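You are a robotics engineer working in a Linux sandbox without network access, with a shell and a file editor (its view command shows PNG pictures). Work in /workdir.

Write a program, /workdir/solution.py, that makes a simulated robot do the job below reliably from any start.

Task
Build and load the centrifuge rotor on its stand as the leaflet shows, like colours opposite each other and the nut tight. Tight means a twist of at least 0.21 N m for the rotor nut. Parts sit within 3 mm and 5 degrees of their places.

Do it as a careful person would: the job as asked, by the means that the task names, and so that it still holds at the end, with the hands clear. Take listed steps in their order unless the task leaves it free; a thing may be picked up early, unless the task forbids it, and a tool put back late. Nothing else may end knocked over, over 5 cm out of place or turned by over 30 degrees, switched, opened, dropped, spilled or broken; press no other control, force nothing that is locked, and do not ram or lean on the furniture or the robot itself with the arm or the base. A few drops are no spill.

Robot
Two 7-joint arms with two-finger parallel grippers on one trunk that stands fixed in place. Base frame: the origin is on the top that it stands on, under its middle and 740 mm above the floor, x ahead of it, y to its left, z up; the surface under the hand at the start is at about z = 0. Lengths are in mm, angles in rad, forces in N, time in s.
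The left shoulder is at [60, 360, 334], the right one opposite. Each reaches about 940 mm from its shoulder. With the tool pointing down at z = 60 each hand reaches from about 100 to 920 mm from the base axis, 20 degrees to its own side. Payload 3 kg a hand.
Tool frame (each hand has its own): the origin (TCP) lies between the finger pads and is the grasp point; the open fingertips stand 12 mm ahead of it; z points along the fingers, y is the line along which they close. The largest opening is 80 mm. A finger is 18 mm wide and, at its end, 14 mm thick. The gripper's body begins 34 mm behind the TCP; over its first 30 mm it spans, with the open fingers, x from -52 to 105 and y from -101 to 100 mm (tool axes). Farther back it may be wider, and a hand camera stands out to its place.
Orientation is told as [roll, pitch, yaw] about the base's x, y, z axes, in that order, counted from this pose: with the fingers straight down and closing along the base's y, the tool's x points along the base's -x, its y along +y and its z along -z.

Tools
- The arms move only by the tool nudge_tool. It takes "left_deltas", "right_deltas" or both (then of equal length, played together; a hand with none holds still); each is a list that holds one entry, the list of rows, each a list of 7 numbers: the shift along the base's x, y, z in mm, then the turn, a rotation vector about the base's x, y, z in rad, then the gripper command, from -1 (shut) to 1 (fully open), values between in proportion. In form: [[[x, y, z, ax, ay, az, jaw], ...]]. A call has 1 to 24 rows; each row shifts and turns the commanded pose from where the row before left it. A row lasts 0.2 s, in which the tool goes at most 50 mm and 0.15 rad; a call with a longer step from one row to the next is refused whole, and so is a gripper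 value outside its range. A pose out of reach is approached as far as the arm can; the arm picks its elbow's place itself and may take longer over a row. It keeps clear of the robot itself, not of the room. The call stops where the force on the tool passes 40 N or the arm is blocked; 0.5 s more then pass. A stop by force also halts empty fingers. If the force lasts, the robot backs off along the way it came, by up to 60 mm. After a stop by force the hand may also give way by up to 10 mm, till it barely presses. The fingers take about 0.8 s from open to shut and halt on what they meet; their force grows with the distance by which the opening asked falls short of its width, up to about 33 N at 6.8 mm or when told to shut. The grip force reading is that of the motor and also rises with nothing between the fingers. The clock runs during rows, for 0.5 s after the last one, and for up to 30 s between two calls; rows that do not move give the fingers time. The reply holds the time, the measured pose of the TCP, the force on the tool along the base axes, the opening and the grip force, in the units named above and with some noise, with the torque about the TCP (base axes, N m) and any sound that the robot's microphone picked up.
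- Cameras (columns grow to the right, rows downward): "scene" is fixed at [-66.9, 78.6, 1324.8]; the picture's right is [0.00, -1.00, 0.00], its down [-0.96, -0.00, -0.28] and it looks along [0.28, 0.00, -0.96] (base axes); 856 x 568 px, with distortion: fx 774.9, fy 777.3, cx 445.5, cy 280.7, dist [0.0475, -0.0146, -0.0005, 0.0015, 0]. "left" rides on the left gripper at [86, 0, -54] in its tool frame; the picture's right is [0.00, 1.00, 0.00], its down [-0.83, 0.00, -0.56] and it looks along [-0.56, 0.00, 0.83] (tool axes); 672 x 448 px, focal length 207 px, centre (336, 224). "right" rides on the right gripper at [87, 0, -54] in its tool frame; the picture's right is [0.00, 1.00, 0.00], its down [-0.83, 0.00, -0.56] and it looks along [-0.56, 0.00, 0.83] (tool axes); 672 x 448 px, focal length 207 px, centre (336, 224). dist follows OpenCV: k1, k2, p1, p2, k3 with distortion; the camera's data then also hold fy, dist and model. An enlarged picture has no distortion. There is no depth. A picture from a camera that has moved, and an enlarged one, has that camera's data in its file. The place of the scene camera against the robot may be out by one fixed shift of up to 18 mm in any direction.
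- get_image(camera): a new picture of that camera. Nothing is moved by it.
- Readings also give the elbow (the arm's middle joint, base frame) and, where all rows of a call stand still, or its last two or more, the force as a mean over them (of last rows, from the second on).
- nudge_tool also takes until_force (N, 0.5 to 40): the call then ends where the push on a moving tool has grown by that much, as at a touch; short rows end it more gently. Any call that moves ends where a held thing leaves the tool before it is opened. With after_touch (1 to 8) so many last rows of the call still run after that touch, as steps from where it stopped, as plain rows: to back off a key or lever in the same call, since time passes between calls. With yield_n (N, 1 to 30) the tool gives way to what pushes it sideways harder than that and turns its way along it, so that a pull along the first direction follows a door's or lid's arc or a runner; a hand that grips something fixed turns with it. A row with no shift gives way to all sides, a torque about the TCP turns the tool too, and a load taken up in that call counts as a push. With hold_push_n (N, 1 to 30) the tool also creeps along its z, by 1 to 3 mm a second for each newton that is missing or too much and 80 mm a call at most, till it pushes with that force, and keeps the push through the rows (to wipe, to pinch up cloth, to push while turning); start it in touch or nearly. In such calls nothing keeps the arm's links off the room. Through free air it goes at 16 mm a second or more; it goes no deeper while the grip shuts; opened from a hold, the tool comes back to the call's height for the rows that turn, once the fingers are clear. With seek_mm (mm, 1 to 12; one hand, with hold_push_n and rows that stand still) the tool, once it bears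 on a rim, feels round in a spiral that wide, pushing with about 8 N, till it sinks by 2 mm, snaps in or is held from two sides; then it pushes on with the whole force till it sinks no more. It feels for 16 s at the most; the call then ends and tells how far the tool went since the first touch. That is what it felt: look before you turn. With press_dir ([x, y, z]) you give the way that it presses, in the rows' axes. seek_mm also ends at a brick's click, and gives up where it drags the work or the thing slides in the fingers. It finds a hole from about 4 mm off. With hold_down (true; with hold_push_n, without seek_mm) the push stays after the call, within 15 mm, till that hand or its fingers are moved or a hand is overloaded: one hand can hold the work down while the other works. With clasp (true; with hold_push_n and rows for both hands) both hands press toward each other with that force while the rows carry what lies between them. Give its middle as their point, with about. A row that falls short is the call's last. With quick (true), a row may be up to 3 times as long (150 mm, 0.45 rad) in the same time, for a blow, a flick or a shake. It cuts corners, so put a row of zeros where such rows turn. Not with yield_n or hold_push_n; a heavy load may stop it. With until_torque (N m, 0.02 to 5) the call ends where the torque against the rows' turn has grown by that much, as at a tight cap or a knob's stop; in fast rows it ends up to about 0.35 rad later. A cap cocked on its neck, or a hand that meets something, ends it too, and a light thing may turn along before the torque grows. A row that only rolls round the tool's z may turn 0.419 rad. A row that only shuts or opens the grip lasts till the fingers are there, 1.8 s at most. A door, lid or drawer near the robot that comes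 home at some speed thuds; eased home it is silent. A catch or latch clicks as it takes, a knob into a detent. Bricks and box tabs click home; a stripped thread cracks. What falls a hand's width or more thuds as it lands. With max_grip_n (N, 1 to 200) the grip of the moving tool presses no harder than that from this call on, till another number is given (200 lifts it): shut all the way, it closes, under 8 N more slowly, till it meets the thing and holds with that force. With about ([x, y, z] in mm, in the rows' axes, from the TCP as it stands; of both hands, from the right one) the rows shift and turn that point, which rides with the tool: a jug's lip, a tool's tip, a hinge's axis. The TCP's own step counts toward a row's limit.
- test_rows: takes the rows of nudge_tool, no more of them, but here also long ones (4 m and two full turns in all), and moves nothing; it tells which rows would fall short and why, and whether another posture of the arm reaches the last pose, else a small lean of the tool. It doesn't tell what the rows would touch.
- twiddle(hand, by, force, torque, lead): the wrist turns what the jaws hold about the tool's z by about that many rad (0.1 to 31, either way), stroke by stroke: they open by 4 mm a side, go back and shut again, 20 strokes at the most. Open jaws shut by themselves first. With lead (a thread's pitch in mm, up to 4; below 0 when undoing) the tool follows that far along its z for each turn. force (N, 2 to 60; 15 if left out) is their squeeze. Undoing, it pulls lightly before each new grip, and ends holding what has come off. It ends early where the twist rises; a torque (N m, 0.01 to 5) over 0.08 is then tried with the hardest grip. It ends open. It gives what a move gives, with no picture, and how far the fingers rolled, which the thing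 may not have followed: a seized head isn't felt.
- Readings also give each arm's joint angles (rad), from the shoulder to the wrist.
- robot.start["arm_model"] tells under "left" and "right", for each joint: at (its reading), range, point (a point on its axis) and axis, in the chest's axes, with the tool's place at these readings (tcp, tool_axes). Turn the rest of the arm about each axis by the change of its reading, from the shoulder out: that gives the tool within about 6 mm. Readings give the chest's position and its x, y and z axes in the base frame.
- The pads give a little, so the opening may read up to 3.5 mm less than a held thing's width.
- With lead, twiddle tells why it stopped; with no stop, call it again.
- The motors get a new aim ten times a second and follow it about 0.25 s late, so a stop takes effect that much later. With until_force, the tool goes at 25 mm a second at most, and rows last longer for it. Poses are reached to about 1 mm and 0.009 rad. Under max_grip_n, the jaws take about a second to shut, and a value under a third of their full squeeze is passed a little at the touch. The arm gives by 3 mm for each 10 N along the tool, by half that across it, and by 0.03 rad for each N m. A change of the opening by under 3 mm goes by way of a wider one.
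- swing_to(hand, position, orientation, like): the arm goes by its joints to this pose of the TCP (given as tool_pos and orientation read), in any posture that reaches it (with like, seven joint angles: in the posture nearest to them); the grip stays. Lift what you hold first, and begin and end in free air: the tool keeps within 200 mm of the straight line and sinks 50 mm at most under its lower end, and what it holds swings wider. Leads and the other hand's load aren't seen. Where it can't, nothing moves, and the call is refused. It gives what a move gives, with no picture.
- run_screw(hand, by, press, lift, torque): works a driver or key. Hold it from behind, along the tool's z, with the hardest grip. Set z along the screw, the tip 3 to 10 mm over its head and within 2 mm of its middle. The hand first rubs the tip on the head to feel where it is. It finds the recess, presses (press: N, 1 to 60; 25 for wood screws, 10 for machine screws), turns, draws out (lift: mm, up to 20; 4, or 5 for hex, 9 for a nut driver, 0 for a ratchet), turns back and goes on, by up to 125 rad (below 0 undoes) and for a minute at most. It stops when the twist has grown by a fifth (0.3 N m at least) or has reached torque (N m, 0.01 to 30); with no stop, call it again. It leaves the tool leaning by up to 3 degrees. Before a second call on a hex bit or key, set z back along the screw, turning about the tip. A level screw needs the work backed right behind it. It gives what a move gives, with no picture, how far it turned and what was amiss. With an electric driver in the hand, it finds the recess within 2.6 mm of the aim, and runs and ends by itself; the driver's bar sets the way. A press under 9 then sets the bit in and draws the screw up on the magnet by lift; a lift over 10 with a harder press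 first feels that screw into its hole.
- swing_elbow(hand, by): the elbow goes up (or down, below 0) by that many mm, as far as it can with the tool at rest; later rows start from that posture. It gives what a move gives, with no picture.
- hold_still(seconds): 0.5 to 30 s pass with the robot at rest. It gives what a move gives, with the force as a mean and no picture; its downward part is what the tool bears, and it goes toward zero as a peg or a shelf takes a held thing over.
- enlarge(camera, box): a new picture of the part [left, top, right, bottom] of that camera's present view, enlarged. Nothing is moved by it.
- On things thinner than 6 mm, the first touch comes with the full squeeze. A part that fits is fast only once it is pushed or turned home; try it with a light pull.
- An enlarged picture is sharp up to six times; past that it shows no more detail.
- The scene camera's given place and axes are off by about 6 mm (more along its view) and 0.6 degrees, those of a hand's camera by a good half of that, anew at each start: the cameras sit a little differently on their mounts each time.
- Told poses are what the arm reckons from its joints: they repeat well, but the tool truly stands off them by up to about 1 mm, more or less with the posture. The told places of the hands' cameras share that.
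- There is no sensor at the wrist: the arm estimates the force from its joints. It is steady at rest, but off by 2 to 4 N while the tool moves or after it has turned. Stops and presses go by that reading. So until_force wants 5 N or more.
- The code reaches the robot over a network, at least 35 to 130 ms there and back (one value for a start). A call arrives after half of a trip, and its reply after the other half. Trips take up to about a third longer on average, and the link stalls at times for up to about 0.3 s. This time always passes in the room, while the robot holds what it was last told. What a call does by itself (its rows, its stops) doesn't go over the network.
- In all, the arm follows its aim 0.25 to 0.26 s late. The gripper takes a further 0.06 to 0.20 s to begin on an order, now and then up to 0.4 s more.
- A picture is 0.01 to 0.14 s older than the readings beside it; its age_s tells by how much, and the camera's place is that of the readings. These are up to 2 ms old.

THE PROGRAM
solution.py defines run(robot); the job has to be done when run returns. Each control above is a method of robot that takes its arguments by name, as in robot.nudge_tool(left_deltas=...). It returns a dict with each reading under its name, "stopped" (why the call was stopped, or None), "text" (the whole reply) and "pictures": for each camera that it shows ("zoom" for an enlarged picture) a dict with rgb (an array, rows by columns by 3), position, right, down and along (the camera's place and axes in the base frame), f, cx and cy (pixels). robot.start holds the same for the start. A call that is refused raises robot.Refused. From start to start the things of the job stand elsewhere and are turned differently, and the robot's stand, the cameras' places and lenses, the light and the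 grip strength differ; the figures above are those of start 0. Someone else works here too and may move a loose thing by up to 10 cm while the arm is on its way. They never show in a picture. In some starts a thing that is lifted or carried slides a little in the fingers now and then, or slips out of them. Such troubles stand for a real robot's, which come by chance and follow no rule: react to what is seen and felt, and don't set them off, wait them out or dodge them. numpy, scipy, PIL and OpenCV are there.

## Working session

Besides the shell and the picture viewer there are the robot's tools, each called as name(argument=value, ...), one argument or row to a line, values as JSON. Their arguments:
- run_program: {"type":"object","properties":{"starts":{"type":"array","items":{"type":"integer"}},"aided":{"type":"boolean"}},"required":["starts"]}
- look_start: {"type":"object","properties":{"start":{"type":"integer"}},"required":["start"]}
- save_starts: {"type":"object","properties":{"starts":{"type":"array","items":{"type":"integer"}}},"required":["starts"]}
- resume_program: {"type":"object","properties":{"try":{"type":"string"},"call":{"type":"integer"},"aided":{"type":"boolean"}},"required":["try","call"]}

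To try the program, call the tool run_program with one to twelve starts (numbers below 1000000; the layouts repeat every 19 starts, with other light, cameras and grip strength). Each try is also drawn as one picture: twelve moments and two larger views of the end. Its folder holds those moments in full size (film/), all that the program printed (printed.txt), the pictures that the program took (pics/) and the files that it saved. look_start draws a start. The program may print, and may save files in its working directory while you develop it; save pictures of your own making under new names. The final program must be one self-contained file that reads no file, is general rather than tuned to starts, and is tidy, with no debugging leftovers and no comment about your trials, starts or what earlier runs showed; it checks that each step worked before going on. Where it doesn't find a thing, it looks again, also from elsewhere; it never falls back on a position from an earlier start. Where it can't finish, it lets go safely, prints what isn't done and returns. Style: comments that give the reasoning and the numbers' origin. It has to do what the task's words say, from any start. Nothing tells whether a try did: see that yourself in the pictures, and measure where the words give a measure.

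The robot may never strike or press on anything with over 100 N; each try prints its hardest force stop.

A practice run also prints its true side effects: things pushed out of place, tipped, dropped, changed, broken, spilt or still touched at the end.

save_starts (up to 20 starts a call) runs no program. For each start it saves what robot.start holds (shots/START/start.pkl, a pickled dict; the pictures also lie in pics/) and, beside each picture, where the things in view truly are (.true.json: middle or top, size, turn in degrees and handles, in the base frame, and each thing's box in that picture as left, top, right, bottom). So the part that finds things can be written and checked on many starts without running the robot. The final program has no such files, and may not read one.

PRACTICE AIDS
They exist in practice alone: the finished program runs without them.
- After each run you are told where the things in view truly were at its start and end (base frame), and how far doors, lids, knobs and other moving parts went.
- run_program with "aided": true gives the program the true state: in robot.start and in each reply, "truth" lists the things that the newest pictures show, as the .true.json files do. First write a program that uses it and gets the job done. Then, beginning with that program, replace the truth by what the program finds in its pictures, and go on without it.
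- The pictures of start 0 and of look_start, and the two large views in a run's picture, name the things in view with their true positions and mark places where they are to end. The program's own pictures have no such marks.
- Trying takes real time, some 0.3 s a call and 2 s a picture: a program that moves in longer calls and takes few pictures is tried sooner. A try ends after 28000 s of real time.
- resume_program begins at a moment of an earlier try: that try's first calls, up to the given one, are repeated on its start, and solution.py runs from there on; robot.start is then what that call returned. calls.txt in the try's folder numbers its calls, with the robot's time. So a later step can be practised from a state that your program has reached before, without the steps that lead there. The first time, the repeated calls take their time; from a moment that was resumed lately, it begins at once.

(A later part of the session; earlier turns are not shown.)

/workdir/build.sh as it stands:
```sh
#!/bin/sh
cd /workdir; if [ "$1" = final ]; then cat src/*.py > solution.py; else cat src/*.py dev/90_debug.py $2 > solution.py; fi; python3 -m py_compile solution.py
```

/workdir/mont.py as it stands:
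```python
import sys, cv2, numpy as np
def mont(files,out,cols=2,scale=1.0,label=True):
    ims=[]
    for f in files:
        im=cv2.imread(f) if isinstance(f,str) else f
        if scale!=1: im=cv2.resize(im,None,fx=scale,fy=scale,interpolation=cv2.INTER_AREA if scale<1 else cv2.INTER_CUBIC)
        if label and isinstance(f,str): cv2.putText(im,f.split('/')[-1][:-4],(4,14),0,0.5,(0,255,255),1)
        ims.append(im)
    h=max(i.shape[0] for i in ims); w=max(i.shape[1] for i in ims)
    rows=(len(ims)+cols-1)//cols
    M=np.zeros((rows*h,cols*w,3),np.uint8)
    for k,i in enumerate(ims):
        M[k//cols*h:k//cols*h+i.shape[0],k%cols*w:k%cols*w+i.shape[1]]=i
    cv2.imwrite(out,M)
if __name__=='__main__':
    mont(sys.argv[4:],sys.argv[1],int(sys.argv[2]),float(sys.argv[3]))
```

```bash
cd /workdir; grep -v 'glide' runs/030_start24/log.txt | cut -c1-230 | tail -42; ls runs/030_start24/*.jpg | tail -16 | head -16 > /tmp/l; python3 mont.py /tmp/a.png 4 0.5 $(cat /tmp/l)
```

```text
[578] [('bucket', np.False_, [468.0, -177.0, 85.0]), ('bucket', np.False_, [233.0, -201.0, 85.0]), ('bucket', np.False_, [488.0, -16.0, 85.0]), ('bucket', np.True_, [318.0, -516.0, 23.0]), ('tube', np.True_, [288.0, 337.0, 11.0]),
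[578] STEP 4 bucket call 2
[578] plan_pick bucket [488.41, -16.0, 0.0] right yaw -210.0 lean 0.0 cost 0.59 [0.68, 0.31, 0.0, 2.23, -0.0, 0.6, -1.94] cpu 0.38
[603]   fit 1 bucket 0.76 top [488.76, -15.55, 85.0] d [0.35, 0.45, 0.0] turn [0.0, 0.0, 0.0]
[610] plan_put held [0.29, -0.56, 87.3] right yaw 45.17 lean 0.31 cost 0.01 [0.93, 0.06, -0.0, 2.32, 0.01, 0.75, 0.14] cpu 0.07
[616]   fit 2 bucket 0.7 top [365.09, 53.17, 213.32] d [0.18, 0.33, 0.12] turn [0.03, -0.03, -0.0]
[616] check_grip held [-0.15, -0.46, 87.18] tilt 0.29 cpu 0.57
[616]   fit 3 yoke 0.68 top [364.51, -9.59, 127.69] d [-0.73, 0.04, -0.31] turn [0.0, 0.0, 0.3]
[626]   fit 4 bucket 0.77 top [364.93, 53.78, 121.9] d [-0.3, 0.4, -0.1] turn [0.0, 0.0, 0.0]
[626] STEP 7 red adapter call 22
[626] plan_pick red adapter [246.13, -270.28, 0.0] left yaw -120.0 lean 0.0 cost 1.51 [1.28, 0.65, -0.0, 1.78, 0.0, 0.71, -0.81] cpu 0.38
[636]   fit 5 red adapter 0.79 top [246.43, -270.32, 46.0] d [0.29, -0.04, 0.0] turn [0.0, 0.0, 0.0]
[643] plan_put held [0.05, -0.46, 48.7] left yaw -44.97 lean 0.46 cost 0.01 [0.79, -0.1, 0.0, 2.61, -0.01, 0.62, 0.01] cpu 0.06
[651]   fit 6 red adapter 0.61 top [366.18, 53.8, 185.64] d [0.37, 0.18, -0.16] turn [0.11, 0.11, 0.0]
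[651] check_grip held [0.05, -0.07, 48.86] tilt 0.61 cpu 0.49
[651]   fit 7 bucket 0.72 top [365.49, 53.29, 122.03] d [0.25, -0.08, 0.03] turn [0.0, 0.0, 0.0]
[658]   fit 8 red adapter 0.82 top [365.72, 53.2, 133.88] d [0.49, -0.18, -0.12] turn [0.0, 0.0, 0.0]
[658] STEP 11 tube call 46
[658] plan_pick tube LYING [356.2, 435.56, 7.75] right yaw 55.57 lean 12.0 cost 7.53 [1.28, 0.86, -0.03, 1.56, -0.08, 0.53, 0.36] cpu 0.07
[668]   fit 9 tube 0.79 top [287.22, 339.35, 11.34] d [-1.15, 2.73, 0.0] turn [-0.0, -0.0, 3.76]
[676] plan_put held [-110.94, -0.29, 30.73] right yaw 60.01 lean 76.36 cost 0.19 [0.98, 0.96, 0.0, 0.94, -0.12, 2.57, -0.12] cpu 0.17
[683]   fit 10 tube 0.86 top [365.26, 53.81, 272.15] d [0.12, 0.21, 0.51] turn [-1.27, 0.74, 0.0]
[683] check_grip held [-109.73, -0.28, 33.36] tilt 74.89 cpu 0.38
[683]   fit 11 red adapter 0.79 top [364.52, 53.03, 135.93] d [-0.71, -0.35, 1.93] turn [0.0, 0.0, 0.0]
[693]   fit 12 tube 1.04 top [365.01, 54.96, 164.91] d [-0.22, 1.58, 1.91] turn [0.0, 0.0, 0.0]
[693] STEP 3 bucket call 71
[693] plan_pick bucket [468.35, -176.9, 0.0] right yaw 30.0 lean 0.0 cost 0.0 [0.42, 0.09, -0.0, 2.58, 0.0, 0.48, -0.1] cpu 0.82
[702]   fit 13 bucket 0.78 top [468.86, -176.19, 85.0] d [0.51, 0.71, 0.0] turn [0.0, 0.0, 0.0]
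[710] plan_put held [0.6, -0.0, 86.9] right yaw -224.92 lean 0.26 cost 0.13 [0.76, 0.05, 0.0, 2.34, -0.0, 0.76, -1.59] cpu 0.12
[715]   fit 14 bucket 0.65 top [429.25, -9.24, 212.58] d [0.45, -0.14, -0.22] turn [-0.24, -0.24, 0.0]
[715] check_grip held [1.52, -0.22, 87.12] tilt 0.32 cpu 0.65
[715]   fit 15 yoke 0.68 top [364.95, -9.49, 127.27] d [-0.28, 0.13, -0.73] turn [0.0, 0.0, 0.3]
[723]   STOP right stopped in row 17 (right hand): the force on the tool changed by as much as was asked; the commanded pose now lies on the row's line, as far along as the tool got [427.1, -8.3, 124.3] F [-0.3, -0.7, 0.2] w 43.7 
[725]   fit 16 bucket 0.76 top [427.66, -9.31, 122.08] d [-0.58, 0.31, 0.08] turn [0.0, 0.0, 0.0]
[725] STEP 9 green adapter call 94
[725] plan_pick green adapter LYING [301.62, 178.56, 13.8] right yaw -3.73 lean 12.0 cost 7.17 [1.33, 0.52, -0.09, 2.14, -0.36, 0.46, 1.65] cpu 0.1
[737]   fit 17 green adapter 0.8 top [254.03, 182.08, 18.6] d [-1.94, 0.55, 0.0] turn [-0.0, -0.0, -0.48]
[745] plan_put held [-46.28, 1.31, 14.52] right yaw -60.13 lean 71.92 cost 2.08 [0.4, 0.32, -0.0, 2.27, 1.3, 1.36, 0.56] cpu 2.1
[755]   fit 18 green adapter 0.86 top [426.81, -9.49, 185.85] d [-1.39, -0.1, -0.35] turn [-1.5, -0.86, 0.0]
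[755] check_grip held [-46.84, 0.06, 13.88] tilt 73.65 cpu 0.33
[755]   fit 19 bucket 0.92 top [427.39, -8.71, 122.69] d [-0.84, 0.91, 0.69] turn [0.0, 0.0, 0.0]
[762]   fit 20 green adapter 0.88 top [427.03, -8.23, 135.07] d [-1.2, 1.39, 1.07] turn [0.0, 0.0, 0.0]
```

View /tmp/a.png

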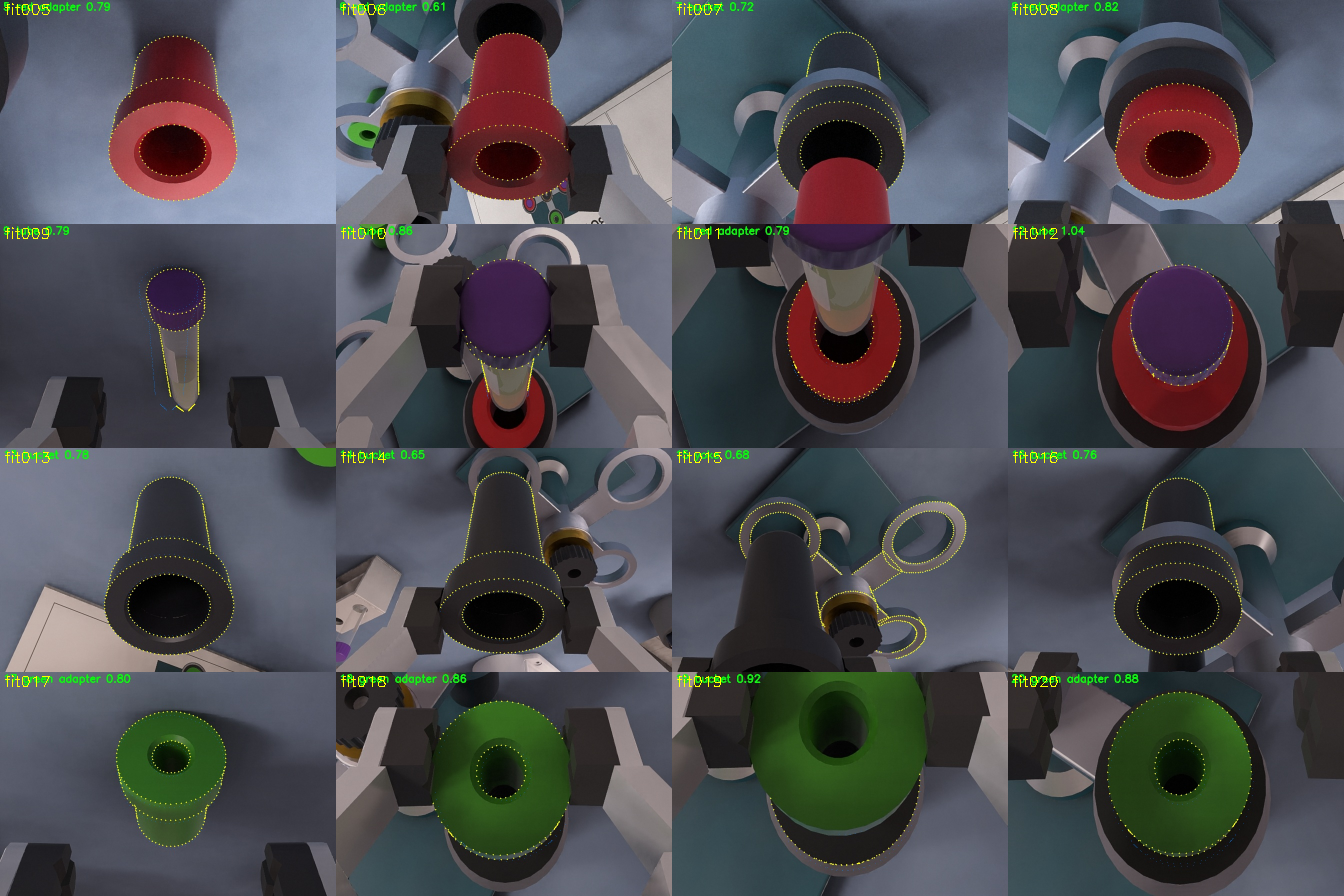

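```bash
cd /workdir && ./build.sh
```

```text
(no output)
```

run_program(
  starts=[48,53,41,49],
)

```text
start 48: the program ran to its end; ended at 905 s after 491 calls; force stops 1, the hardest at 44 N; side effects: none; picture: runs/031_start48/film.png
truly, at the start (base frame, mm): rotor yoke middle [350.0, 304.0, 14.0], turned -89.0 degrees; clamp washer middle [197.0, 437.0, 4.0], turned -4.0 degrees; rotor bucket middle [377.0, -56.0, 43.0], turned -37.0 degrees; tube adapter middle [480.0, 114.0, 23.0], turned -33.0 degrees; rotor bucket middle [199.0, -135.0, 43.0], turned 141.0 degrees; tube adapter middle [434.0, -136.0, 23.0], turned 88.0 degrees; rotor bucket middle [487.0, -195.0, 43.0], turned -4.0 degrees; tube adapter middle [230.0, -53.0, 23.0], turned 165.0 degrees; rotor bucket middle [276.0, -223.0, 43.0], turned 7.0 degrees; tube adapter middle [224.0, 70.0, 23.0], turned -19.0 degrees; purple-capped tube middle [498.0, 383.0, 64.0], turned -81.0 degrees; purple-capped tube middle [491.0, 431.0, 64.0], turned -81.0 degrees; rotor nut middle [205.0, 215.0, 8.0], turned 164.0 degrees; leaflet middle [644.0, 95.0, 133.0], turned -89.0 degrees; tube stand middle [494.0, 407.0, 33.0], turned -81.0 degrees; carton of wipes middle [645.0, -290.0, 38.0], turned -90.0 degrees
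truly, at the end (base frame, mm): rotor yoke middle [365.0, 90.0, 114.0], turned -90.0 degrees; clamp washer middle [365.0, 90.0, 132.0], turned -34.0 degrees; rotor bucket middle [428.0, 90.0, 80.0], turned -52.0 degrees; tube adapter middle [364.0, 28.0, 111.0], turned 9.0 degrees; rotor bucket middle [365.0, 152.0, 80.0], turned 172.0 degrees; tube adapter middle [303.0, 90.0, 111.0], turned 103.0 degrees; rotor bucket middle [364.0, 27.0, 80.0], turned -21.0 degrees; tube adapter middle [365.0, 153.0, 111.0], turned -165.0 degrees; rotor bucket middle [302.0, 89.0, 79.0], turned 37.0 degrees; tube adapter middle [429.0, 90.0, 111.0], turned -19.0 degrees; purple-capped tube middle [364.0, 153.0, 103.0], turned -51.0 degrees; purple-capped tube middle [363.0, 30.0, 103.0], turned -141.0 degrees; rotor nut middle [365.0, 90.0, 144.0], turned 95.0 degrees
Setback at the nut: the right hand did not arrive (out of reach).
The rotor is built and loaded, and its nut is tight.

start 53: the program ran to its end; ended at 708 s after 391 calls; force stops 0; side effects: none; picture: runs/031_start53/film.png
truly, at the start (base frame, mm): rotor yoke middle [305.0, 163.0, 14.0], turned -90.0 degrees; clamp washer middle [86.0, 16.0, 4.0], turned 13.0 degrees; rotor bucket middle [80.0, -135.0, 43.0], turned 157.0 degrees; tube adapter middle [268.0, -167.0, 23.0], turned -161.0 degrees; rotor bucket middle [268.0, -382.0, 43.0], turned -124.0 degrees; tube adapter middle [159.0, -83.0, 23.0], turned 38.0 degrees; rotor bucket middle [364.0, -169.0, 43.0], turned -142.0 degrees; tube adapter middle [312.0, -274.0, 23.0], turned -161.0 degrees; rotor bucket middle [495.0, -237.0, 43.0], turned -86.0 degrees; tube adapter middle [202.0, -224.0, 23.0], turned -42.0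 degrees; purple-capped tube middle [392.0, 294.0, 64.0], turned -98.0 degrees; purple-capped tube middle [398.0, 342.0, 64.0], turned -98.0 degrees; rotor nut middle [138.0, 118.0, 8.0], turned 125.0 degrees; leaflet middle [579.0, 34.0, 133.0], turned -90.0 degrees; carton of wipes middle [595.0, -390.0, 38.0], turned -90.0 degrees; carton of seals middle [480.0, -395.0, 20.0], turned -90.0 degrees
truly, at the end (base frame, mm): rotor yoke middle [315.0, -10.0, 114.0], turned -90.0 degrees; clamp washer middle [86.0, 16.0, 4.0], turned 13.0 degrees; rotor bucket middle [80.0, -135.0, 43.0], turned 157.0 degrees; tube adapter middle [268.0, -167.0, 23.0], turned -161.0 degrees; rotor bucket middle [268.0, -382.0, 43.0], turned -124.0 degrees; tube adapter middle [159.0, -83.0, 23.0], turned 38.0 degrees; rotor bucket middle [364.0, -169.0, 43.0], turned -142.0 degrees; tube adapter middle [312.0, -274.0, 23.0], turned -161.0 degrees; rotor bucket middle [495.0, -237.0, 43.0], turned -86.0 degrees; tube adapter middle [202.0, -224.0, 23.0], turned -42.0 degrees; purple-capped tube middle [392.0, 294.0, 64.0], turned -98.0 degrees; purple-capped tube middle [398.0, 342.0, 64.0], turned -98.0 degrees; rotor nut middle [138.0, 118.0, 8.0], turned 125.0 degrees
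Setback at the washer: no such part is to be seen where a hand can get at it.
Setback at the washer: no such part is to be seen where a hand can get at it.
Setback at the washer: no such part is to be seen where a hand can get at it.
Setback at the washer: no such part is to be seen where a hand can get at it.
Setback at the washer: no such part is to be seen where a hand can get at it.
Setback at the washer: no such part is to be seen where a hand can get at it.
Setback at the washer: things have been moved near the washer.
Setback at the washer: no such part is to be seen where a hand can get at it.
Not done: washer, nut, bucket, bucket, bucket, bucket, red adapter, red adapter, green adapter, green adapter, tube, tube.

start 41: the program ran to its end; ended at 892 s after 477 calls; force stops 0; side effects: none; picture: runs/031_start41/film.png
truly, at the start (base frame, mm): rotor yoke middle [329.0, 177.0, 14.0], turned -92.0 degrees; clamp washer middle [320.0, 381.0, 4.0], turned -27.0 degrees; rotor bucket middle [462.0, -155.0, 43.0], turned 177.0 degrees; tube adapter middle [472.0, -2.0, 23.0], turned -106.0 degrees; rotor bucket middle [373.0, -178.0, 43.0], turned -155.0 degrees; tube adapter middle [256.0, -100.0, 23.0], turned -93.0 degrees; rotor bucket middle [371.0, -427.0, 43.0], turned 42.0 degrees; tube adapter middle [185.0, 37.0, 23.0], turned 153.0 degrees; rotor bucket middle [305.0, -291.0, 43.0], turned -124.0 degrees; tube adapter middle [113.0, -56.0, 23.0], turned -9.0 degrees; purple-capped tube middle [478.0, 264.0, 64.0], turned -76.0 degrees; purple-capped tube middle [467.0, 311.0, 64.0], turned -76.0 degrees; rotor nut middle [98.0, 170.0, 8.0], turned -102.0 degrees; carton of wipes middle [645.0, -390.0, 38.0], turned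 -90.0 degrees; carton of seals middle [530.0, -395.0, 20.0], turned -90.0 degrees; tube stand middle [473.0, 288.0, 33.0], turned -76.0 degrees
truly, at the end (base frame, mm): rotor yoke middle [365.0, -10.0, 114.0], turned -90.0 degrees; clamp washer middle [365.0, -10.0, 132.0], turned -58.0 degrees; rotor bucket middle [429.0, -9.0, 80.0], turned -153.0 degrees; tube adapter middle [365.0, -71.0, 111.0], turned -136.0 degrees; rotor bucket middle [365.0, 54.0, 80.0], turned -154.0 degrees; tube adapter middle [430.0, -9.0, 111.0], turned -168.0 degrees; rotor bucket middle [365.0, -72.0, 80.0], turned 103.0 degrees; tube adapter middle [365.0, 54.0, 111.0], turned 152.0 degrees; rotor bucket middle [303.0, -10.0, 80.0], turned -108.0 degrees; tube adapter middle [302.0, -10.0, 111.0], turned 125.0 degrees; purple-capped tube middle [364.0, 53.0, 103.0], turned -92.0 degrees; purple-capped tube middle [366.0, -73.0, 103.0], turned -137.0 degrees; rotor nut middle [365.0, -10.0, 144.0], turned 118.0 degrees
Setback at the bucket: things have been moved near the bucket.
The rotor is built and loaded, and its nut is tight.

start 49: the program ran to its end; ended at 1500 s after 933 calls; force stops 0; side effects: none; picture: runs/031_start49/film.png
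truly, at the start (base frame, mm): rotor yoke middle [329.0, 181.0, 14.0], turned -89.0 degrees; clamp washer middle [141.0, -21.0, 4.0], turned -87.0 degrees; rotor bucket middle [288.0, -422.0, 43.0], turned -87.0 degrees; tube adapter middle [289.0, -127.0, 23.0], turned 95.0 degrees; rotor bucket middle [528.0, -278.0, 43.0], turned 13.0 degrees; tube adapter middle [442.0, -346.0, 23.0], turned 129.0 degrees; rotor bucket middle [476.0, -168.0, 43.0], turned 20.0 degrees; tube adapter middle [217.0, -54.0, 23.0], turned 73.0 degrees; rotor bucket middle [369.0, -250.0, 43.0], turned 53.0 degrees; tube adapter middle [295.0, -194.0, 23.0], turned 46.0 degrees; purple-capped tube middle [523.0, 263.0, 64.0], turned -117.0 degrees; purple-capped tube middle [544.0, 306.0, 64.0], turned -117.0 degrees; rotor nut middle [256.0, 378.0, 8.0], turned 175.0 degrees; tube stand middle [533.0, 284.0, 33.0], turned -117.0 degrees; carton of spares middle [645.0, 440.0, 30.0], turned -90.0 degrees; carton of wipes middle [645.0, -390.0, 38.0], turned -90.0 degrees
truly, at the end (base frame, mm): rotor yoke middle [364.0, -10.0, 114.0], turned -91.0 degrees; clamp washer middle [365.0, -10.0, 132.0], turned 137.0 degrees; rotor bucket middle [363.0, -71.0, 80.0], turned 179.0 degrees; tube adapter middle [362.0, -70.0, 111.0], turned -1.0 degrees; rotor bucket middle [302.0, -8.0, 79.0], turned 28.0 degrees; tube adapter middle [301.0, -8.0, 111.0], turned -142.0 degrees; rotor bucket middle [428.0, -11.0, 80.0], turned 33.0 degrees; tube adapter middle [365.0, 53.0, 111.0], turned 28.0 degrees; rotor bucket middle [365.0, 53.0, 80.0], turned 66.0 degrees; tube adapter middle [427.0, -12.0, 111.0], turned 61.0 degrees; purple-capped tube middle [364.0, 52.0, 103.0], turned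 -147.0 degrees; purple-capped tube middle [362.0, -70.0, 103.0], turned 77.0 degrees; rotor nut middle [365.0, -10.0, 144.0], turned 50.0 degrees
Setback at the tube: the tube is not in its seat.
Setback at the tube: the tube is not in its seat.
Setback at the tube: the tube is not in its seat.
Setback at the tube: the tube is not in its seat.
Setback at the tube: the tube is not in its seat.
Setback at the tube: the tube is not in its seat.
Setback at the tube: the tube is not in its seat.
Setback at the tube: the tube is not in its seat.
Not done: tube.
```

```bash
cd /workdir; python3 dev/sumr.py runs/031_start48 runs/031_start41 | cut -c1-420; grep -v glide runs/031_start49/log.txt | awk '/STEP 12/{f=1} f' | cut -c1-200 | head -50
```

```text
== runs/031_start48
 {NOTE reach left [235.0, 110.0, 300.0] True [0.48, -0.84, 0.47, 2.82, 0.38, 1.14,} r60/0 l-30/24 l-30/0 l-30/0 13:.85 14:.8 grip(-0.2 0.4 t0.29) {put_down [392.0, -267.0, 0.0] cpu 0.76} l-75/0 r45/0
[161] 0 yoke    c98 r60/0 15:.64 16:.56 grip(-0.4 0.7 t0.2) 17:.59 18:.59
[201] 1 washer  c122 l-15/12 19:.8 20:.69 grip(-0.4 -0.0 t12.4) 21:.69 22:.83
[246] 2 nut     c151 r-270/0 23:.85 24:.79 grip(-0.9 0.5 t0.44) 25:.62 <touch> !! Setback at the nut: the right hand did not arrive (out of reach). 26:.75 grip(0.0 -0.1 t0.41) <touch> {put_down [230.0, 264.0, 0.0] cpu 0.53} r60/0 l-75/0 r45/0
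[361] 2 nut     c221 27:.26 28:.28 29:.18 r-255/0 30:.8 31:.73 grip(-1.0 1.0 t0.31) 32:.63 <touch> <sank> < right stopped in row 5 (right hand): the force on the tool passed its limit at 44 N (the > 33:.75 34:.77 <TIGHT> 35:.78 36:.81
[601] 3 bucket  c268 r60/0 37:.73 38:.69 grip(-0.5 0.4 t0.24) 39:.64 40:.7
[630] 4 bucket  c288 l-75/0 41:.71 42:.71 grip(-0.1 0.3 t0.01) 43:.7 44:.79
[664] 5 bucket  c311 l-75/0 45:.81 46:.72 grip(-0.4 0.2 t0.19) 47:.7 <touch> 48:.79
[697] 6 bucket  c333 l-45/0 49:.78 50:.75 grip(-0.4 0.5 t0.11) 51:.63 <touch> 52:.85
[726] 7 red ada c354 l-75/0 53:.82 54:.67 grip(-0.1 0.4 t0.42) 55:.77 56:.83
[752] 8 red ada c375 l-60/0 57:.84 58:.74 grip(0.0 0.5 t0.29) 59:.83 60:.9
[781] 9 green a c397 r45/0 61:.7 62:.64 grip(0.4 0.3 t0.3) 63:.69 <touch> 64:.82
[812] 10 green  c421 r30/0 65:.78 66:.63 grip(0.2 -0.0 t0.13) 67:.7 68:.73
[836] 11 tube   c441 l-60/0 69:.84 70:.74 grip(-1.4 0.9 t0.31) 71:.85 72:.88
[867] 12 tube   c463 l15/0 73:.82 74:.76 grip(-3.9 1.2 t1.26) 75:.86 76:.96 77:.95 !! The rotor is built and loaded, and its nut is tight.
== runs/031_start41
 {NOTE reach left [235.0, 110.0, 300.0] True [0.48, -0.85, 0.47, 2.82, 0.38, 1.13,} r15/0 l-45/0 NONE l-30/0 l-30/0 13:.73 14:.66 grip(-0.5 0.4 t0.18) <touch> {put_down [230.0, -204.0, 0.0] cpu 0.84} l-45/0 l30/0
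[149] 0 yoke    c97 r60/0 15:.72 16:.61 grip(-0.0 0.1 t0.32) 17:.63 18:.63
[184] 1 washer  c120 r75/0 19:.74 20:.57 grip(-0.6 0.5 t0.79) 21:.64 22:.73
[218] 2 nut     c146 r-225/0 23:.8 24:.74 grip(-0.4 0.3 t0.22) 25:.65 <touch> <sank> 26:.8 27:.79 <TIGHT> 28:.81 29:.79
[426] 3 bucket  c183 r15/0 30:.77 31:.66 grip(0.0 0.2 t0.37) 32:.68 33:.74
[453] 4 bucket  c203 l-45/0 34:.75 35:.59 grip(-0.7 0.4 t0.51) 36:.59 <touch> 37:.67
[487] 5 bucket  c226 l-75/0 {strangers [('bucket', [361.0, -279.0, 0.0])]} !! Setback at the bucket: things have been moved near the bucket. l-45/0 l30/0
[542] 5 bucket  c269 l-60/0 38:.77 39:.59 grip(-0.3 0.2 t0.04) 40:.58 41:.63
[599] 6 bucket  c292 r-15/0 42:.79 43:.62 grip(-0.3 -0.2 t0.26) 44:.72 45:.76
[635] 7 red ada c317 l-45/0 46:.75 47:.56 grip(-0.1 0.2 t0.6) 48:.62 49:.74
[670] 8 red ada c342 l-75/0 50:.75 51:.61 grip(-0.1 -0.1 t0.38) 52:.8 <touch> 53:.85
[694] 9 green a c363 l30/0 54:.72 55:.67 grip(0.4 0.2 t0.32) 56:.75 57:.83
[722] 10 green  c385 l-180/0 58:.74 59:.6 grip(0.2 0.2 t0.35) 60:.62 61:.78
[770] 11 tube   c415 r75/0 62:.8 63:.78 grip(-0.6 0.6 t0.18) 64:.88 65:.88
[800] 12 tube   c438 l-0/0 66:.68 67:.49 grip(-13.8 1.8 t4.98) 68:.79 <touch> <touch> <touch> 69:.47 grip(-1.8 1.3 t1.26) 70:.75 <touch> <touch> 71:.88 !! The rotor is built and loaded, and its nut is tight.
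[705] STEP 12 tube call 363
[705] plan_pick tube [544.34, 305.15, 4.0] left yaw 0.0 lean 0.0 cost 0.0 [0.11, 0.1, 0.0, 2.44, 0.0, 0.61, 0.11] cpu 0.46
[714]   fit 64 tube 0.67 top [544.12, 305.69, 124.0] d [-0.23, 0.54, 0.0] turn [0.0, 0.0, 0.0]
[721] plan_put held [0.35, 0.76, 116.0] left yaw -45.22 lean 0.32 cost 0.01 [0.96, 0.02, -0.0, 2.22, 0.0, 0.9, 0.16] cpu 0.1
[726]   fit 65 tube 0.66 top [365.86, -74.13, 270.73] d [0.88, -1.25, -1.47] turn [-0.85, -0.85, 0.0]
[726] check_grip held [-3.66, 0.5, 117.46] tilt 1.0 cpu 0.42
[726]   fit 66 red adapter 0.83 top [363.43, -73.99, 134.39] d [-1.84, -1.08, 0.39] turn [0.0, 0.0, 0.0]
[735]   fit 67 tube 0.86 top [361.47, -71.54, 162.43] d [-3.8, 1.37, -0.57] turn [0.0, 0.0, 0.0]
[738]   fit 68 tube 0.89 top [361.85, -71.48, 162.13] d [-3.42, 1.43, -3.87] turn [0.0, 0.0, 0.0]
[742]   fit 69 tube 0.82 top [361.4, -71.47, 162.22] d [-3.87, 1.43, -3.78] turn [0.0, 0.0, 0.0]
[746]   fit 70 tube 0.77 top [361.29, -71.34, 162.03] d [-3.98, 1.57, -3.97] turn [0.0, 0.0, 0.0]
[746] PRINT Setback at the tube: the tube is not in its seat.
[794] look_around mounts [[2.1, -0.3, -2.3, 4.2, 4.9, -4.3], [-0.7, 1.5, -1.1, -0.5, 8.7, -0.8]] [] stand [365.26, -9.91, 0.0] cpu 8.75
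[794] STEP 12 tube call 431
[805]   fit 71 tube 0.92 top [361.56, -71.07, 163.25] d [-3.71, 1.84, -2.75] turn [0.0, 0.0, 0.0]
[809]   fit 72 tube 0.8 top [362.1, -71.49, 163.72] d [-3.17, 1.42, -2.28] turn [0.0, 0.0, 0.0]
[813]   fit 73 tube 0.86 top [361.67, -70.64, 162.45] d [-3.61, 2.27, -3.55] turn [0.0, 0.0, 0.0]
[813] plan_pick tube [361.56, -71.07, 43.25] left yaw -30.0 lean 0.0 cost 0.57 [0.96, 0.11, 0.0, 2.29, 0.0, 0.74, 0.44] cpu 1.06
[825]   fit 74 tube 0.84 top [361.09, -70.99, 163.25] d [-0.48, 0.08, 0.0] turn [0.0, 0.0, 0.0]
[832] plan_put held [-0.09, -0.03, 115.45] left yaw -60.42 lean 0.21 cost 0.0 [0.96, 0.02, -0.0, 2.22, 0.0, 0.9, -0.1] cpu 0.1
[835]   fit 75 tube 0.66 top [366.44, -74.27, 270.13] d [1.42, -1.6, -1.92] turn [-0.58, -0.33, 0.0]
[835] check_grip held [-3.59, 0.41, 117.37] tilt 0.58 cpu 0.4
[835]   fit 76 red adapter 0.84 top [361.94, -71.44, 134.41] d [-3.33, 1.47, 0.41] turn [0.0, 0.0, 0.0]
[845]   fit 77 tube 0.9 top [361.34, -71.24, 161.98] d [-3.93, 1.67, -1.02] turn [0.0, 0.0, 0.0]
[848]   fit 78 tube 0.89 top [361.02, -70.66, 162.59] d [-4.25, 2.25, -3.41] turn [0.0, 0.0, 0.0]
[852]   fit 79 tube 0.38 top [362.39, -69.65, 166.32] d [-2.88, 3.26, 0.32] turn [0.0, 0.0, 0.0]
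[855]   fit 80 tube 0.77 top [361.01, -70.56, 162.16] d [-4.26, 2.35, -3.84] turn [0.0, 0.0, 0.0]
[855] PRINT Setback at the tube: the tube is not in its seat.
[904] look_around mounts [[2.1, -0.3, -2.3, 4.2, 4.9, -4.3], [-0.7, 1.5, -1.1, -0.5, 8.7, -0.8]] [] stand [365.26, -9.91, 0.0] cpu 8.57
[904] STEP 12 tube call 508
[916]   fit 81 tube 0.94 top [361.17, -70.05, 163.09] d [-4.1, 2.86, -2.91] turn [0.0, 0.0, 0.0]
[920]   fit 82 tube 0.81 top [361.53, -70.83, 163.89] d [-3.75, 2.08, -2.11] turn [0.0, 0.0, 0.0]
[924]   fit 83 tube 0.81 top [361.49, -70.3, 162.98] d [-3.78, 2.61, -3.02] turn [0.0, 0.0, 0.0]
[924] plan_pick tube [361.17, -70.05, 43.09] left yaw -30.0 lean 0.0 cost 0.6 [0.96, 0.11, 0.0, 2.29, 0.0, 0.74, 0.44] cpu 1.31
[936]   fit 84 tube 0.83 top [360.47, -70.31, 163.09] d [-0.7, -0.26, 0.0] turn [0.0, 0.0, 0.0]
[943] plan_put held [0.73, -0.66, 115.4] left yaw -60.02 lean 0.46 cost 0.0 [0.96, 0.02, 0.0, 2.23, -0.0, 0.89, -0.09] cpu 0.1
[946]   fit 85 tube 0.65 top [366.58, -74.5, 270.31] d [1.31, -1.54, -1.58] turn [-0.99, -0.58, -0.0]
[946] check_grip held [-3.65, -0.3, 117.0] tilt 0.78 cpu 0.33
[946]   fit 86 red adapter 0.86 top [361.66, -71.29, 134.25] d [-3.61, 1.62, 0.25] turn [0.0, 0.0, 0.0]
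[956]   fit 87 tube 0.9 top [361.46, -70.75, 162.12] d [-3.81, 2.16, -0.88] turn [0.0, 0.0, 0.0]
[959]   fit 88 tube 0.9 top [361.56, -70.67, 162.33] d [-3.71, 2.24, -3.67] turn [0.0, 0.0, 0.0]
[963]   fit 89 tube 0.83 top [360.98, -70.78, 162.22] d [-4.29, 2.13, -3.78] turn [0.0, 0.0, 0.0]
[966]   fit 90 tube 0.78 top [361.39, -70.22, 162.39] d [-3.88, 2.69, -3.61] turn [0.0, 0.0, 0.0]
[966] PRINT Setback at the tube: the tube is not in its seat.
[1014] look_around mounts [[2.1, -0.3, -2.3, 4.2, 4.9, -4.3], [-0.7, 1.5, -1.1, -0.5, 8.7, -0.8]] [] stand [365.26, -9.91, 0.0] cpu 7.82
[1014] STEP 12 tube call 585
[1026]   fit 91 tube 0.89 top [361.44, -69.67, 163.15] d [-3.83, 3.24, -2.85] turn [0.0, 0.0, 0.0]
[1030]   fit 92 tube 0.8 top [361.51, -70.34, 163.61] d [-3.76, 2.57, -2.39] turn [0.0, 0.0, 0.0]
[1033]   fit 93 tube 0.84 top [361.55, -69.92, 163.06] d [-3.72, 2.99, -2.94] turn [0.0, 0.0, 0.0]
[1033] plan_pick tube [361.44, -69.67, 43.15] left yaw -45.0 lean 0.0 cost 0.58 [0.96, 0.11, 0.0, 2.29, 0.0, 0.74, 0.17] cpu 1.0
```

```bash
cd /workdir && grep -v glide runs/031_start53/log.txt | awk '/STEP 1 /{f=1} f' | sed 's/mounts \[\[[^]]*\], \[[^]]*\]\]//' | cut -c1-330 | grep -v LATER | head -40
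```

```text
[159] STEP 1 washer call 103
[159] plan_pick washer [86.99, 17.4, 0.0] NONE cpu 0.39
[159] PRINT Setback at the washer: no such part is to be seen where a hand can get at it.
[211] look_around  [('bucke', 364, -169), ('bucke', 80, -134), ('bucke', 494, -237), ('bucke', 269, -381), ('tube', 399, 342), ('tube', 393, 295), ('red a', 313, -274), ('red a', 268, -166), ('green', 202, -223), ('green', 158, -82), ('washe', 87, 17), ('nut', 139, 118)] stand [315.23, -9.77, 0.0] cpu 22.3
[211] STEP 1 washer call 143
[211] plan_pick washer [87.14, 17.36, 0.0] NONE cpu 0.26
[211] PRINT Setback at the washer: no such part is to be seen where a hand can get at it.
[285] look_around  [('bucke', 80, -134), ('bucke', 364, -169), ('bucke', 495, -237), ('bucke', 268, -381), ('tube', 400, 343), ('tube', 392, 295), ('red a', 313, -274), ('red a', 268, -166), ('green', 203, -223), ('green', 158, -82), ('washe', 88, 18), ('nut', 140, 118)] stand [315.23, -9.77, 0.0] cpu 25.22
[285] STEP 1 washer call 183
[285] plan_pick washer [87.68, 17.68, 0.0] NONE cpu 0.33
[285] PRINT Setback at the washer: no such part is to be seen where a hand can get at it.
[337]   NOTE reach left [221.0, 148.0, 300.0] True [0.5, -1.01, 0.42, 2.91, 0.38, 1.22, -2.51] cpu 0.95
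[362] look_around  [('bucke', 364, -169), ('bucke', 494, -237), ('bucke', 80, -134), ('bucke', 269, -381), ('tube', 392, 295), ('tube', 399, 342), ('red a', 312, -274), ('red a', 268, -166), ('green', 158, -82), ('green', 202, -223), ('washe', 87, 17), ('nut', 139, 118)] stand [315.23, -9.77, 0.0] cpu 23.67
[362] STEP 1 washer call 223
[362] plan_pick washer [87.12, 16.88, 0.0] NONE cpu 0.27
[362] PRINT Setback at the washer: no such part is to be seen where a hand can get at it.
[435] look_around  [('bucke', 364, -169), ('bucke', 80, -134), ('bucke', 494, -236), ('bucke', 269, -381), ('tube', 400, 342), ('tube', 392, 295), ('red a', 312, -274), ('red a', 268, -166), ('green', 203, -223), ('green', 158, -82), ('washe', 87, 17), ('nut', 139, 118)] stand [315.23, -9.77, 0.0] cpu 24.43
[435] STEP 1 washer call 263
[435] plan_pick washer [87.12, 16.88, 0.0] NONE cpu 0.28
[435] PRINT Setback at the washer: no such part is to be seen where a hand can get at it.
[509] look_around  [('bucke', 364, -169), ('bucke', 80, -134), ('bucke', 494, -237), ('bucke', 269, -382), ('tube', 399, 342), ('tube', 392, 295), ('red a', 313, -274), ('red a', 268, -166), ('green', 158, -82), ('green', 203, -223), ('washe', 88, 17), ('nut', 139, 118)] stand [315.23, -9.77, 0.0] cpu 22.9
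[509] STEP 1 washer call 302
[509] plan_pick washer [87.8, 16.91, 0.0] NONE cpu 0.29
[509] PRINT Setback at the washer: no such part is to be seen where a hand can get at it.
[582] look_around  [('bucke', 80, -134), ('bucke', 364, -169), ('bucke', 494, -237), ('bucke', 269, -381), ('tube', 392, 295), ('tube', 399, 343), ('red a', 312, -274), ('red a', 268, -166), ('green', 158, -82), ('green', 202, -223), ('washe', 406, -614), ('nut', 139, 118)] stand [315.23, -9.77, 0.0] cpu 28.25
[582] STEP 1 washer call 342
[582] plan_pick washer [405.64, -613.82, 0.0] right yaw -105.0 lean 0.0 cost 1.35 [-0.63, 0.27, 0.0, 2.62, -0.0, 0.25, 1.2] cpu 0.18
[619]   fit 17 washer 0.15 top [403.21, -609.76, 8.0] d [-2.43, 4.06, 0.0] turn [0.0, 0.0, 0.0]
[619] PRINT Setback at the washer: things have been moved near the washer.
[672] look_around  [('bucke', 80, -134), ('bucke', 494, -237), ('bucke', 364, -169), ('bucke', 269, -381), ('tube', 399, 343), ('tube', 392, 295), ('red a', 312, -274), ('red a', 268, -166), ('green', 158, -82), ('green', 203, -223), ('washe', 88, 17), ('nut', 139, 118)] stand [315.23, -9.77, 0.0] cpu 27.48
[672] STEP 1 washer call 387
[672] plan_pick washer [87.8, 16.91, 0.0] NONE cpu 0.36
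[672] PRINT Setback at the washer: no such part is to be seen where a hand can get at it.
[708] PRINT Not done: washer, nut, bucket, bucket, bucket, bucket, red adapter, red adapter, green adapter, green adapter, tube, tube.
```

```bash
cd /workdir && awk '/STEP 2 /{f=1} /STEP 3/{f=0} f' runs/031_start48/log.txt | grep -v 'look_around\|LATER' | cut -c1-330; python3 mont.py /tmp/a.png 3 0.66 runs/031_start49/fit065.jpg runs/031_start41/fit067.jpg runs/031_start48/fit074.jpg runs/031_start48/fit070.jpg runs/031_start41/fit063.jpg runs/031_start41/fit066.jpg
```

```text
[246] STEP 2 nut call 151
[246] plan_pick nut [205.94, 215.57, 0.0] right yaw -270.0 lean 0.0 cost 0.0 [1.32, 0.57, 0.0, 2.04, 0.0, 0.53, -0.25] cpu 0.57
[256]   fit 23 nut 0.85 top [204.85, 215.18, 16.0] d [-1.1, -0.39, 0.0] turn [0.0, 0.0, 0.0]
[259]   glide right at [204.8, 214.8, 39.1] miss [-0.05, -0.38, 1.1] rot [0.11, -0.11, 0.01] F [-1.4, -1.3, -0.7] w 46.4
[262]   glide right at [204.8, 214.9, 15.2] miss [-0.05, -0.28, -0.8] rot [-0.11, 0.4, 0.01] F [-0.6, 1.4, 0.9] w 46.4
[265]   glide right at [205.2, 214.8, 59.2] miss [0.4, -0.1, -1.0] rot 0 F [2.7, 0.7, -0.4] w 28.5
[265] plan_put held [-0.31, -0.15, 15.2] right yaw 60.03 lean 0.42 cost 0.75 [0.97, 0.21, -0.0, 2.23, 0.01, 0.7, -0.08] cpu 0.04
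[270]   fit 24 nut 0.79 top [365.36, 90.68, 179.36] d [0.37, 0.76, -0.54] turn [0.05, -0.03, -0.0]
[270] check_grip held [-1.17, -0.11, 15.73] tilt 0.44 cpu 0.37
[270]   fit 25 yoke 0.62 top [364.81, 89.88, 127.49] d [-0.43, -0.4, -0.51] turn [0.0, 0.0, 0.01]
[273]   glide right at [363.6, 88.8, 171.8] miss [-0.65, -0.1, 0.57] rot [0.16, -0.29, 0.06] F [1.0, 1.3, -1.1] w 28.5
[274]   glide right at [364.8, 88.8, 166.6] miss [0.55, -0.1, -0.63] rot [0.16, -0.29, 0.06] F [1.8, 1.5, 2.4] w 28.5
[275]   glide right at [364.1, 88.9, 164.7] miss [-0.15, 0.0, 0.47] rot [-0.41, 0.1, 0.06] F [1.9, 0.9, 1.1] w 28.5
[277]   STOP right stopped in row 4 (right hand): the force on the tool changed by as much as was asked; the commanded pose now lies on the row's line, as far along as the tool got [364.8, 89.6, 158.4] F [0.6, 0.2, -0.3] w 28.5 []
[277]   glide right at [364.8, 89.6, 158.4] miss [0.7, 0.7, -0.8] rot 0 F [0.6, 0.2, -0.3] w 28.5
[295]   glide right at [371.0, 88.4, 175.0] miss [-0.1, -0.9, -4.23] rot 0 F [2.0, 1.3, -2.8] w 28.5
[295] PRINT Setback at the nut: the right hand did not arrive (out of reach).
[300]   glide right at [370.9, 88.6, 270.7] miss [-0.1, 0.2, 0.7] rot 0 F [-2.0, -1.1, -0.6] w 28.5
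[300] plan_put held [-1.17, -0.11, 15.73] right yaw -254.99 lean 0.44 cost 0.02 [1.3, 0.68, 0.0, 1.82, 0.01, 0.65, -0.53] cpu 0.06
[304]   fit 26 nut 0.75 top [229.98, 263.79, 61.11] d [0.27, 0.1, 0.05] turn [-0.09, -0.02, 0.0]
[304] check_grip held [-1.17, -0.39, 15.68] tilt 0.41 cpu 0.29
[306]   glide right at [229.9, 262.9, 50.5] miss [-0.12, 0.09, -0.19] rot [-0.17, 0.07, 0.01] F [-0.8, -2.6, 2.5] w 28.5
[308]   STOP right stopped in row 11 (right hand): the force on the tool changed by as much as was asked; the commanded pose now lies on the row's line, as far along as the tool got [230.4, 263.1, 14.9] F [-1.3, -0.5, -0.6] w 28.5 []
[308]   glide right at [230.4, 263.1, 14.9] miss [0.38, 0.29, 1.21] rot [0.36, 0.1, 0.01] F [-1.3, -0.5, -0.6] w 28.5
[311]   glide right at [230.3, 262.6, 44.6] miss [-0.1, -0.5, -0.2] rot 0 F [-1.1, 1.4, -3.6] w 45.6
[311] put_down [230.0, 264.0, 0.0] cpu 0.53
[361] STEP 2 nut call 221
[392]   fit 27 nut 0.26 top [364.29, 92.03, 147.47] d [-0.95, 1.76, -7.53] turn [0.0, 0.0, 0.0]
[396]   fit 28 nut 0.28 top [368.03, 92.37, 150.48] d [2.79, 2.09, -4.52] turn [0.0, 0.0, 0.0]
[400]   fit 29 nut 0.18 top [366.61, 90.25, 145.73] d [1.37, -0.02, -9.27] turn [0.0, 0.0, 0.0]
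[400] plan_pick nut [230.61, 263.59, 0.0] right yaw -255.0 lean 0.0 cost 0.02 [1.3, 0.68, 0.0, 1.82, 0.0, 0.64, -0.53] cpu 0.51
[410]   fit 30 nut 0.8 top [230.37, 263.21, 16.0] d [-0.24, -0.38, 0.0] turn [0.0, 0.0, 0.0]
[412]   glide right at [230.7, 263.7, 37.6] miss [0.33, 0.49, -0.4] rot [-0.3, 0.22, -0.03] F [-1.3, -0.2, -1.6] w 45.6
[414]   glide right at [230.0, 262.9, 15.8] miss [-0.37, -0.31, -0.2] rot [-0.25, -0.18, -0.03] F [0.2, 0.2, 0.5] w 45.6
[418]   glide right at [230.3, 262.4, 60.8] miss [0.0, -0.6, -0.2] rot 0 F [-0.6, 0.4, -2.2] w 28.5
[418] plan_put held [-0.25, -0.05, 16.0] right yaw 59.99 lean 0.32 cost 0.57 [0.98, 0.21, 0.0, 2.23, -0.01, 0.71, -0.07] cpu 0.05
[421]   fit 31 nut 0.73 top [365.75, 91.32, 179.53] d [0.66, 0.92, -0.97] turn [-0.38, 0.22, -0.0]
[421] check_grip held [-1.26, -0.16, 16.97] tilt 0.31 cpu 0.26
[421]   fit 32 yoke 0.63 top [364.75, 89.79, 127.7] d [-0.49, -0.49, -0.3] turn [0.0, 0.0, 0.04]
[424]   glide right at [363.7, 88.3, 172.3] miss [-0.19, -0.46, -0.36] rot [-0.31, 0.11, -0.44] F [2.5, 1.4, 2.3] w 28.5
[424]   glide right at [364.4, 88.9, 168.4] miss [0.51, 0.14, -0.26] rot [0.18, 0.16, 0.08] F [0.8, 2.5, 0.1] w 28.5
[426]   glide right at [364.0, 89.2, 166.3] miss [0.11, 0.44, 0.64] rot [0.18, 0.16, 0.19] F [-0.6, 2.6, 0.3] w 28.5
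[427]   STOP right stopped in row 4 (right hand): the force on the tool changed by as much as was asked; the commanded pose now lies on the row's line, as far along as the tool got [364.7, 89.5, 159.6] F [1.1, -0.3, 0.9] w 28.5 []
[427]   glide right at [364.7, 89.5, 159.6] miss [0.7, 0.3, -1.2] rot 0 F [1.1, -0.3, 0.9] w 28.5
[432]   STOP right stopped in row 2 (right hand): it sank and bears again, or is held from two sides; the commanded pose is now the measured one [364.7, 89.5, 159.6] F [1.1, 1.2, -0.4] w 28.5 []
[436]   STOP right stopped in row 5 (right hand): the force on the tool passed its limit at 44 N (the readings are from after the stop); the commanded pose is now the measured one [365.1, 90.0, 158.8] F [4.5, 1.7, 2.9] w 28.5 []
[496]   fit 33 nut 0.75 top [365.49, 89.28, 155.47] d [0.25, -0.99, 0.64] turn [0.0, 0.0, 0.0]
[498]   glide right at [364.3, 90.1, 155.5] miss [-0.4, 0.1, 0.03] rot 0 F [4.3, 0.9, 0.4] w 44.5
[560]   fit 34 nut 0.77 top [365.24, 89.49, 152.79] d [-0.0, -0.78, 0.3] turn [0.0, 0.0, 0.0]
[562]   glide right at [364.8, 89.6, 152.3] miss [0.0, 0.2, -0.49] rot 0 F [4.6, 1.2, 0.4] w 44.5
[598]   STOP right the twist at the wrist rose to the torque asked for [364.8, 89.2, 151.4] F [1.1, -0.1, 1.3] w 44.5 []
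[598]   fit 35 nut 0.78 top [364.96, 90.02, 151.43] d [-0.28, -0.26, -0.57] turn [0.0, 0.0, 0.0]
[601]   glide right at [364.5, 89.1, 180.9] miss [-0.3, -0.1, -0.4] rot 0 F [0.4, -1.0, 0.1] w 45.6
[601]   fit 36 nut 0.81 top [364.98, 89.86, 151.72] d [-0.26, -0.42, -0.28] turn [0.0, 0.0, 0.0]
```

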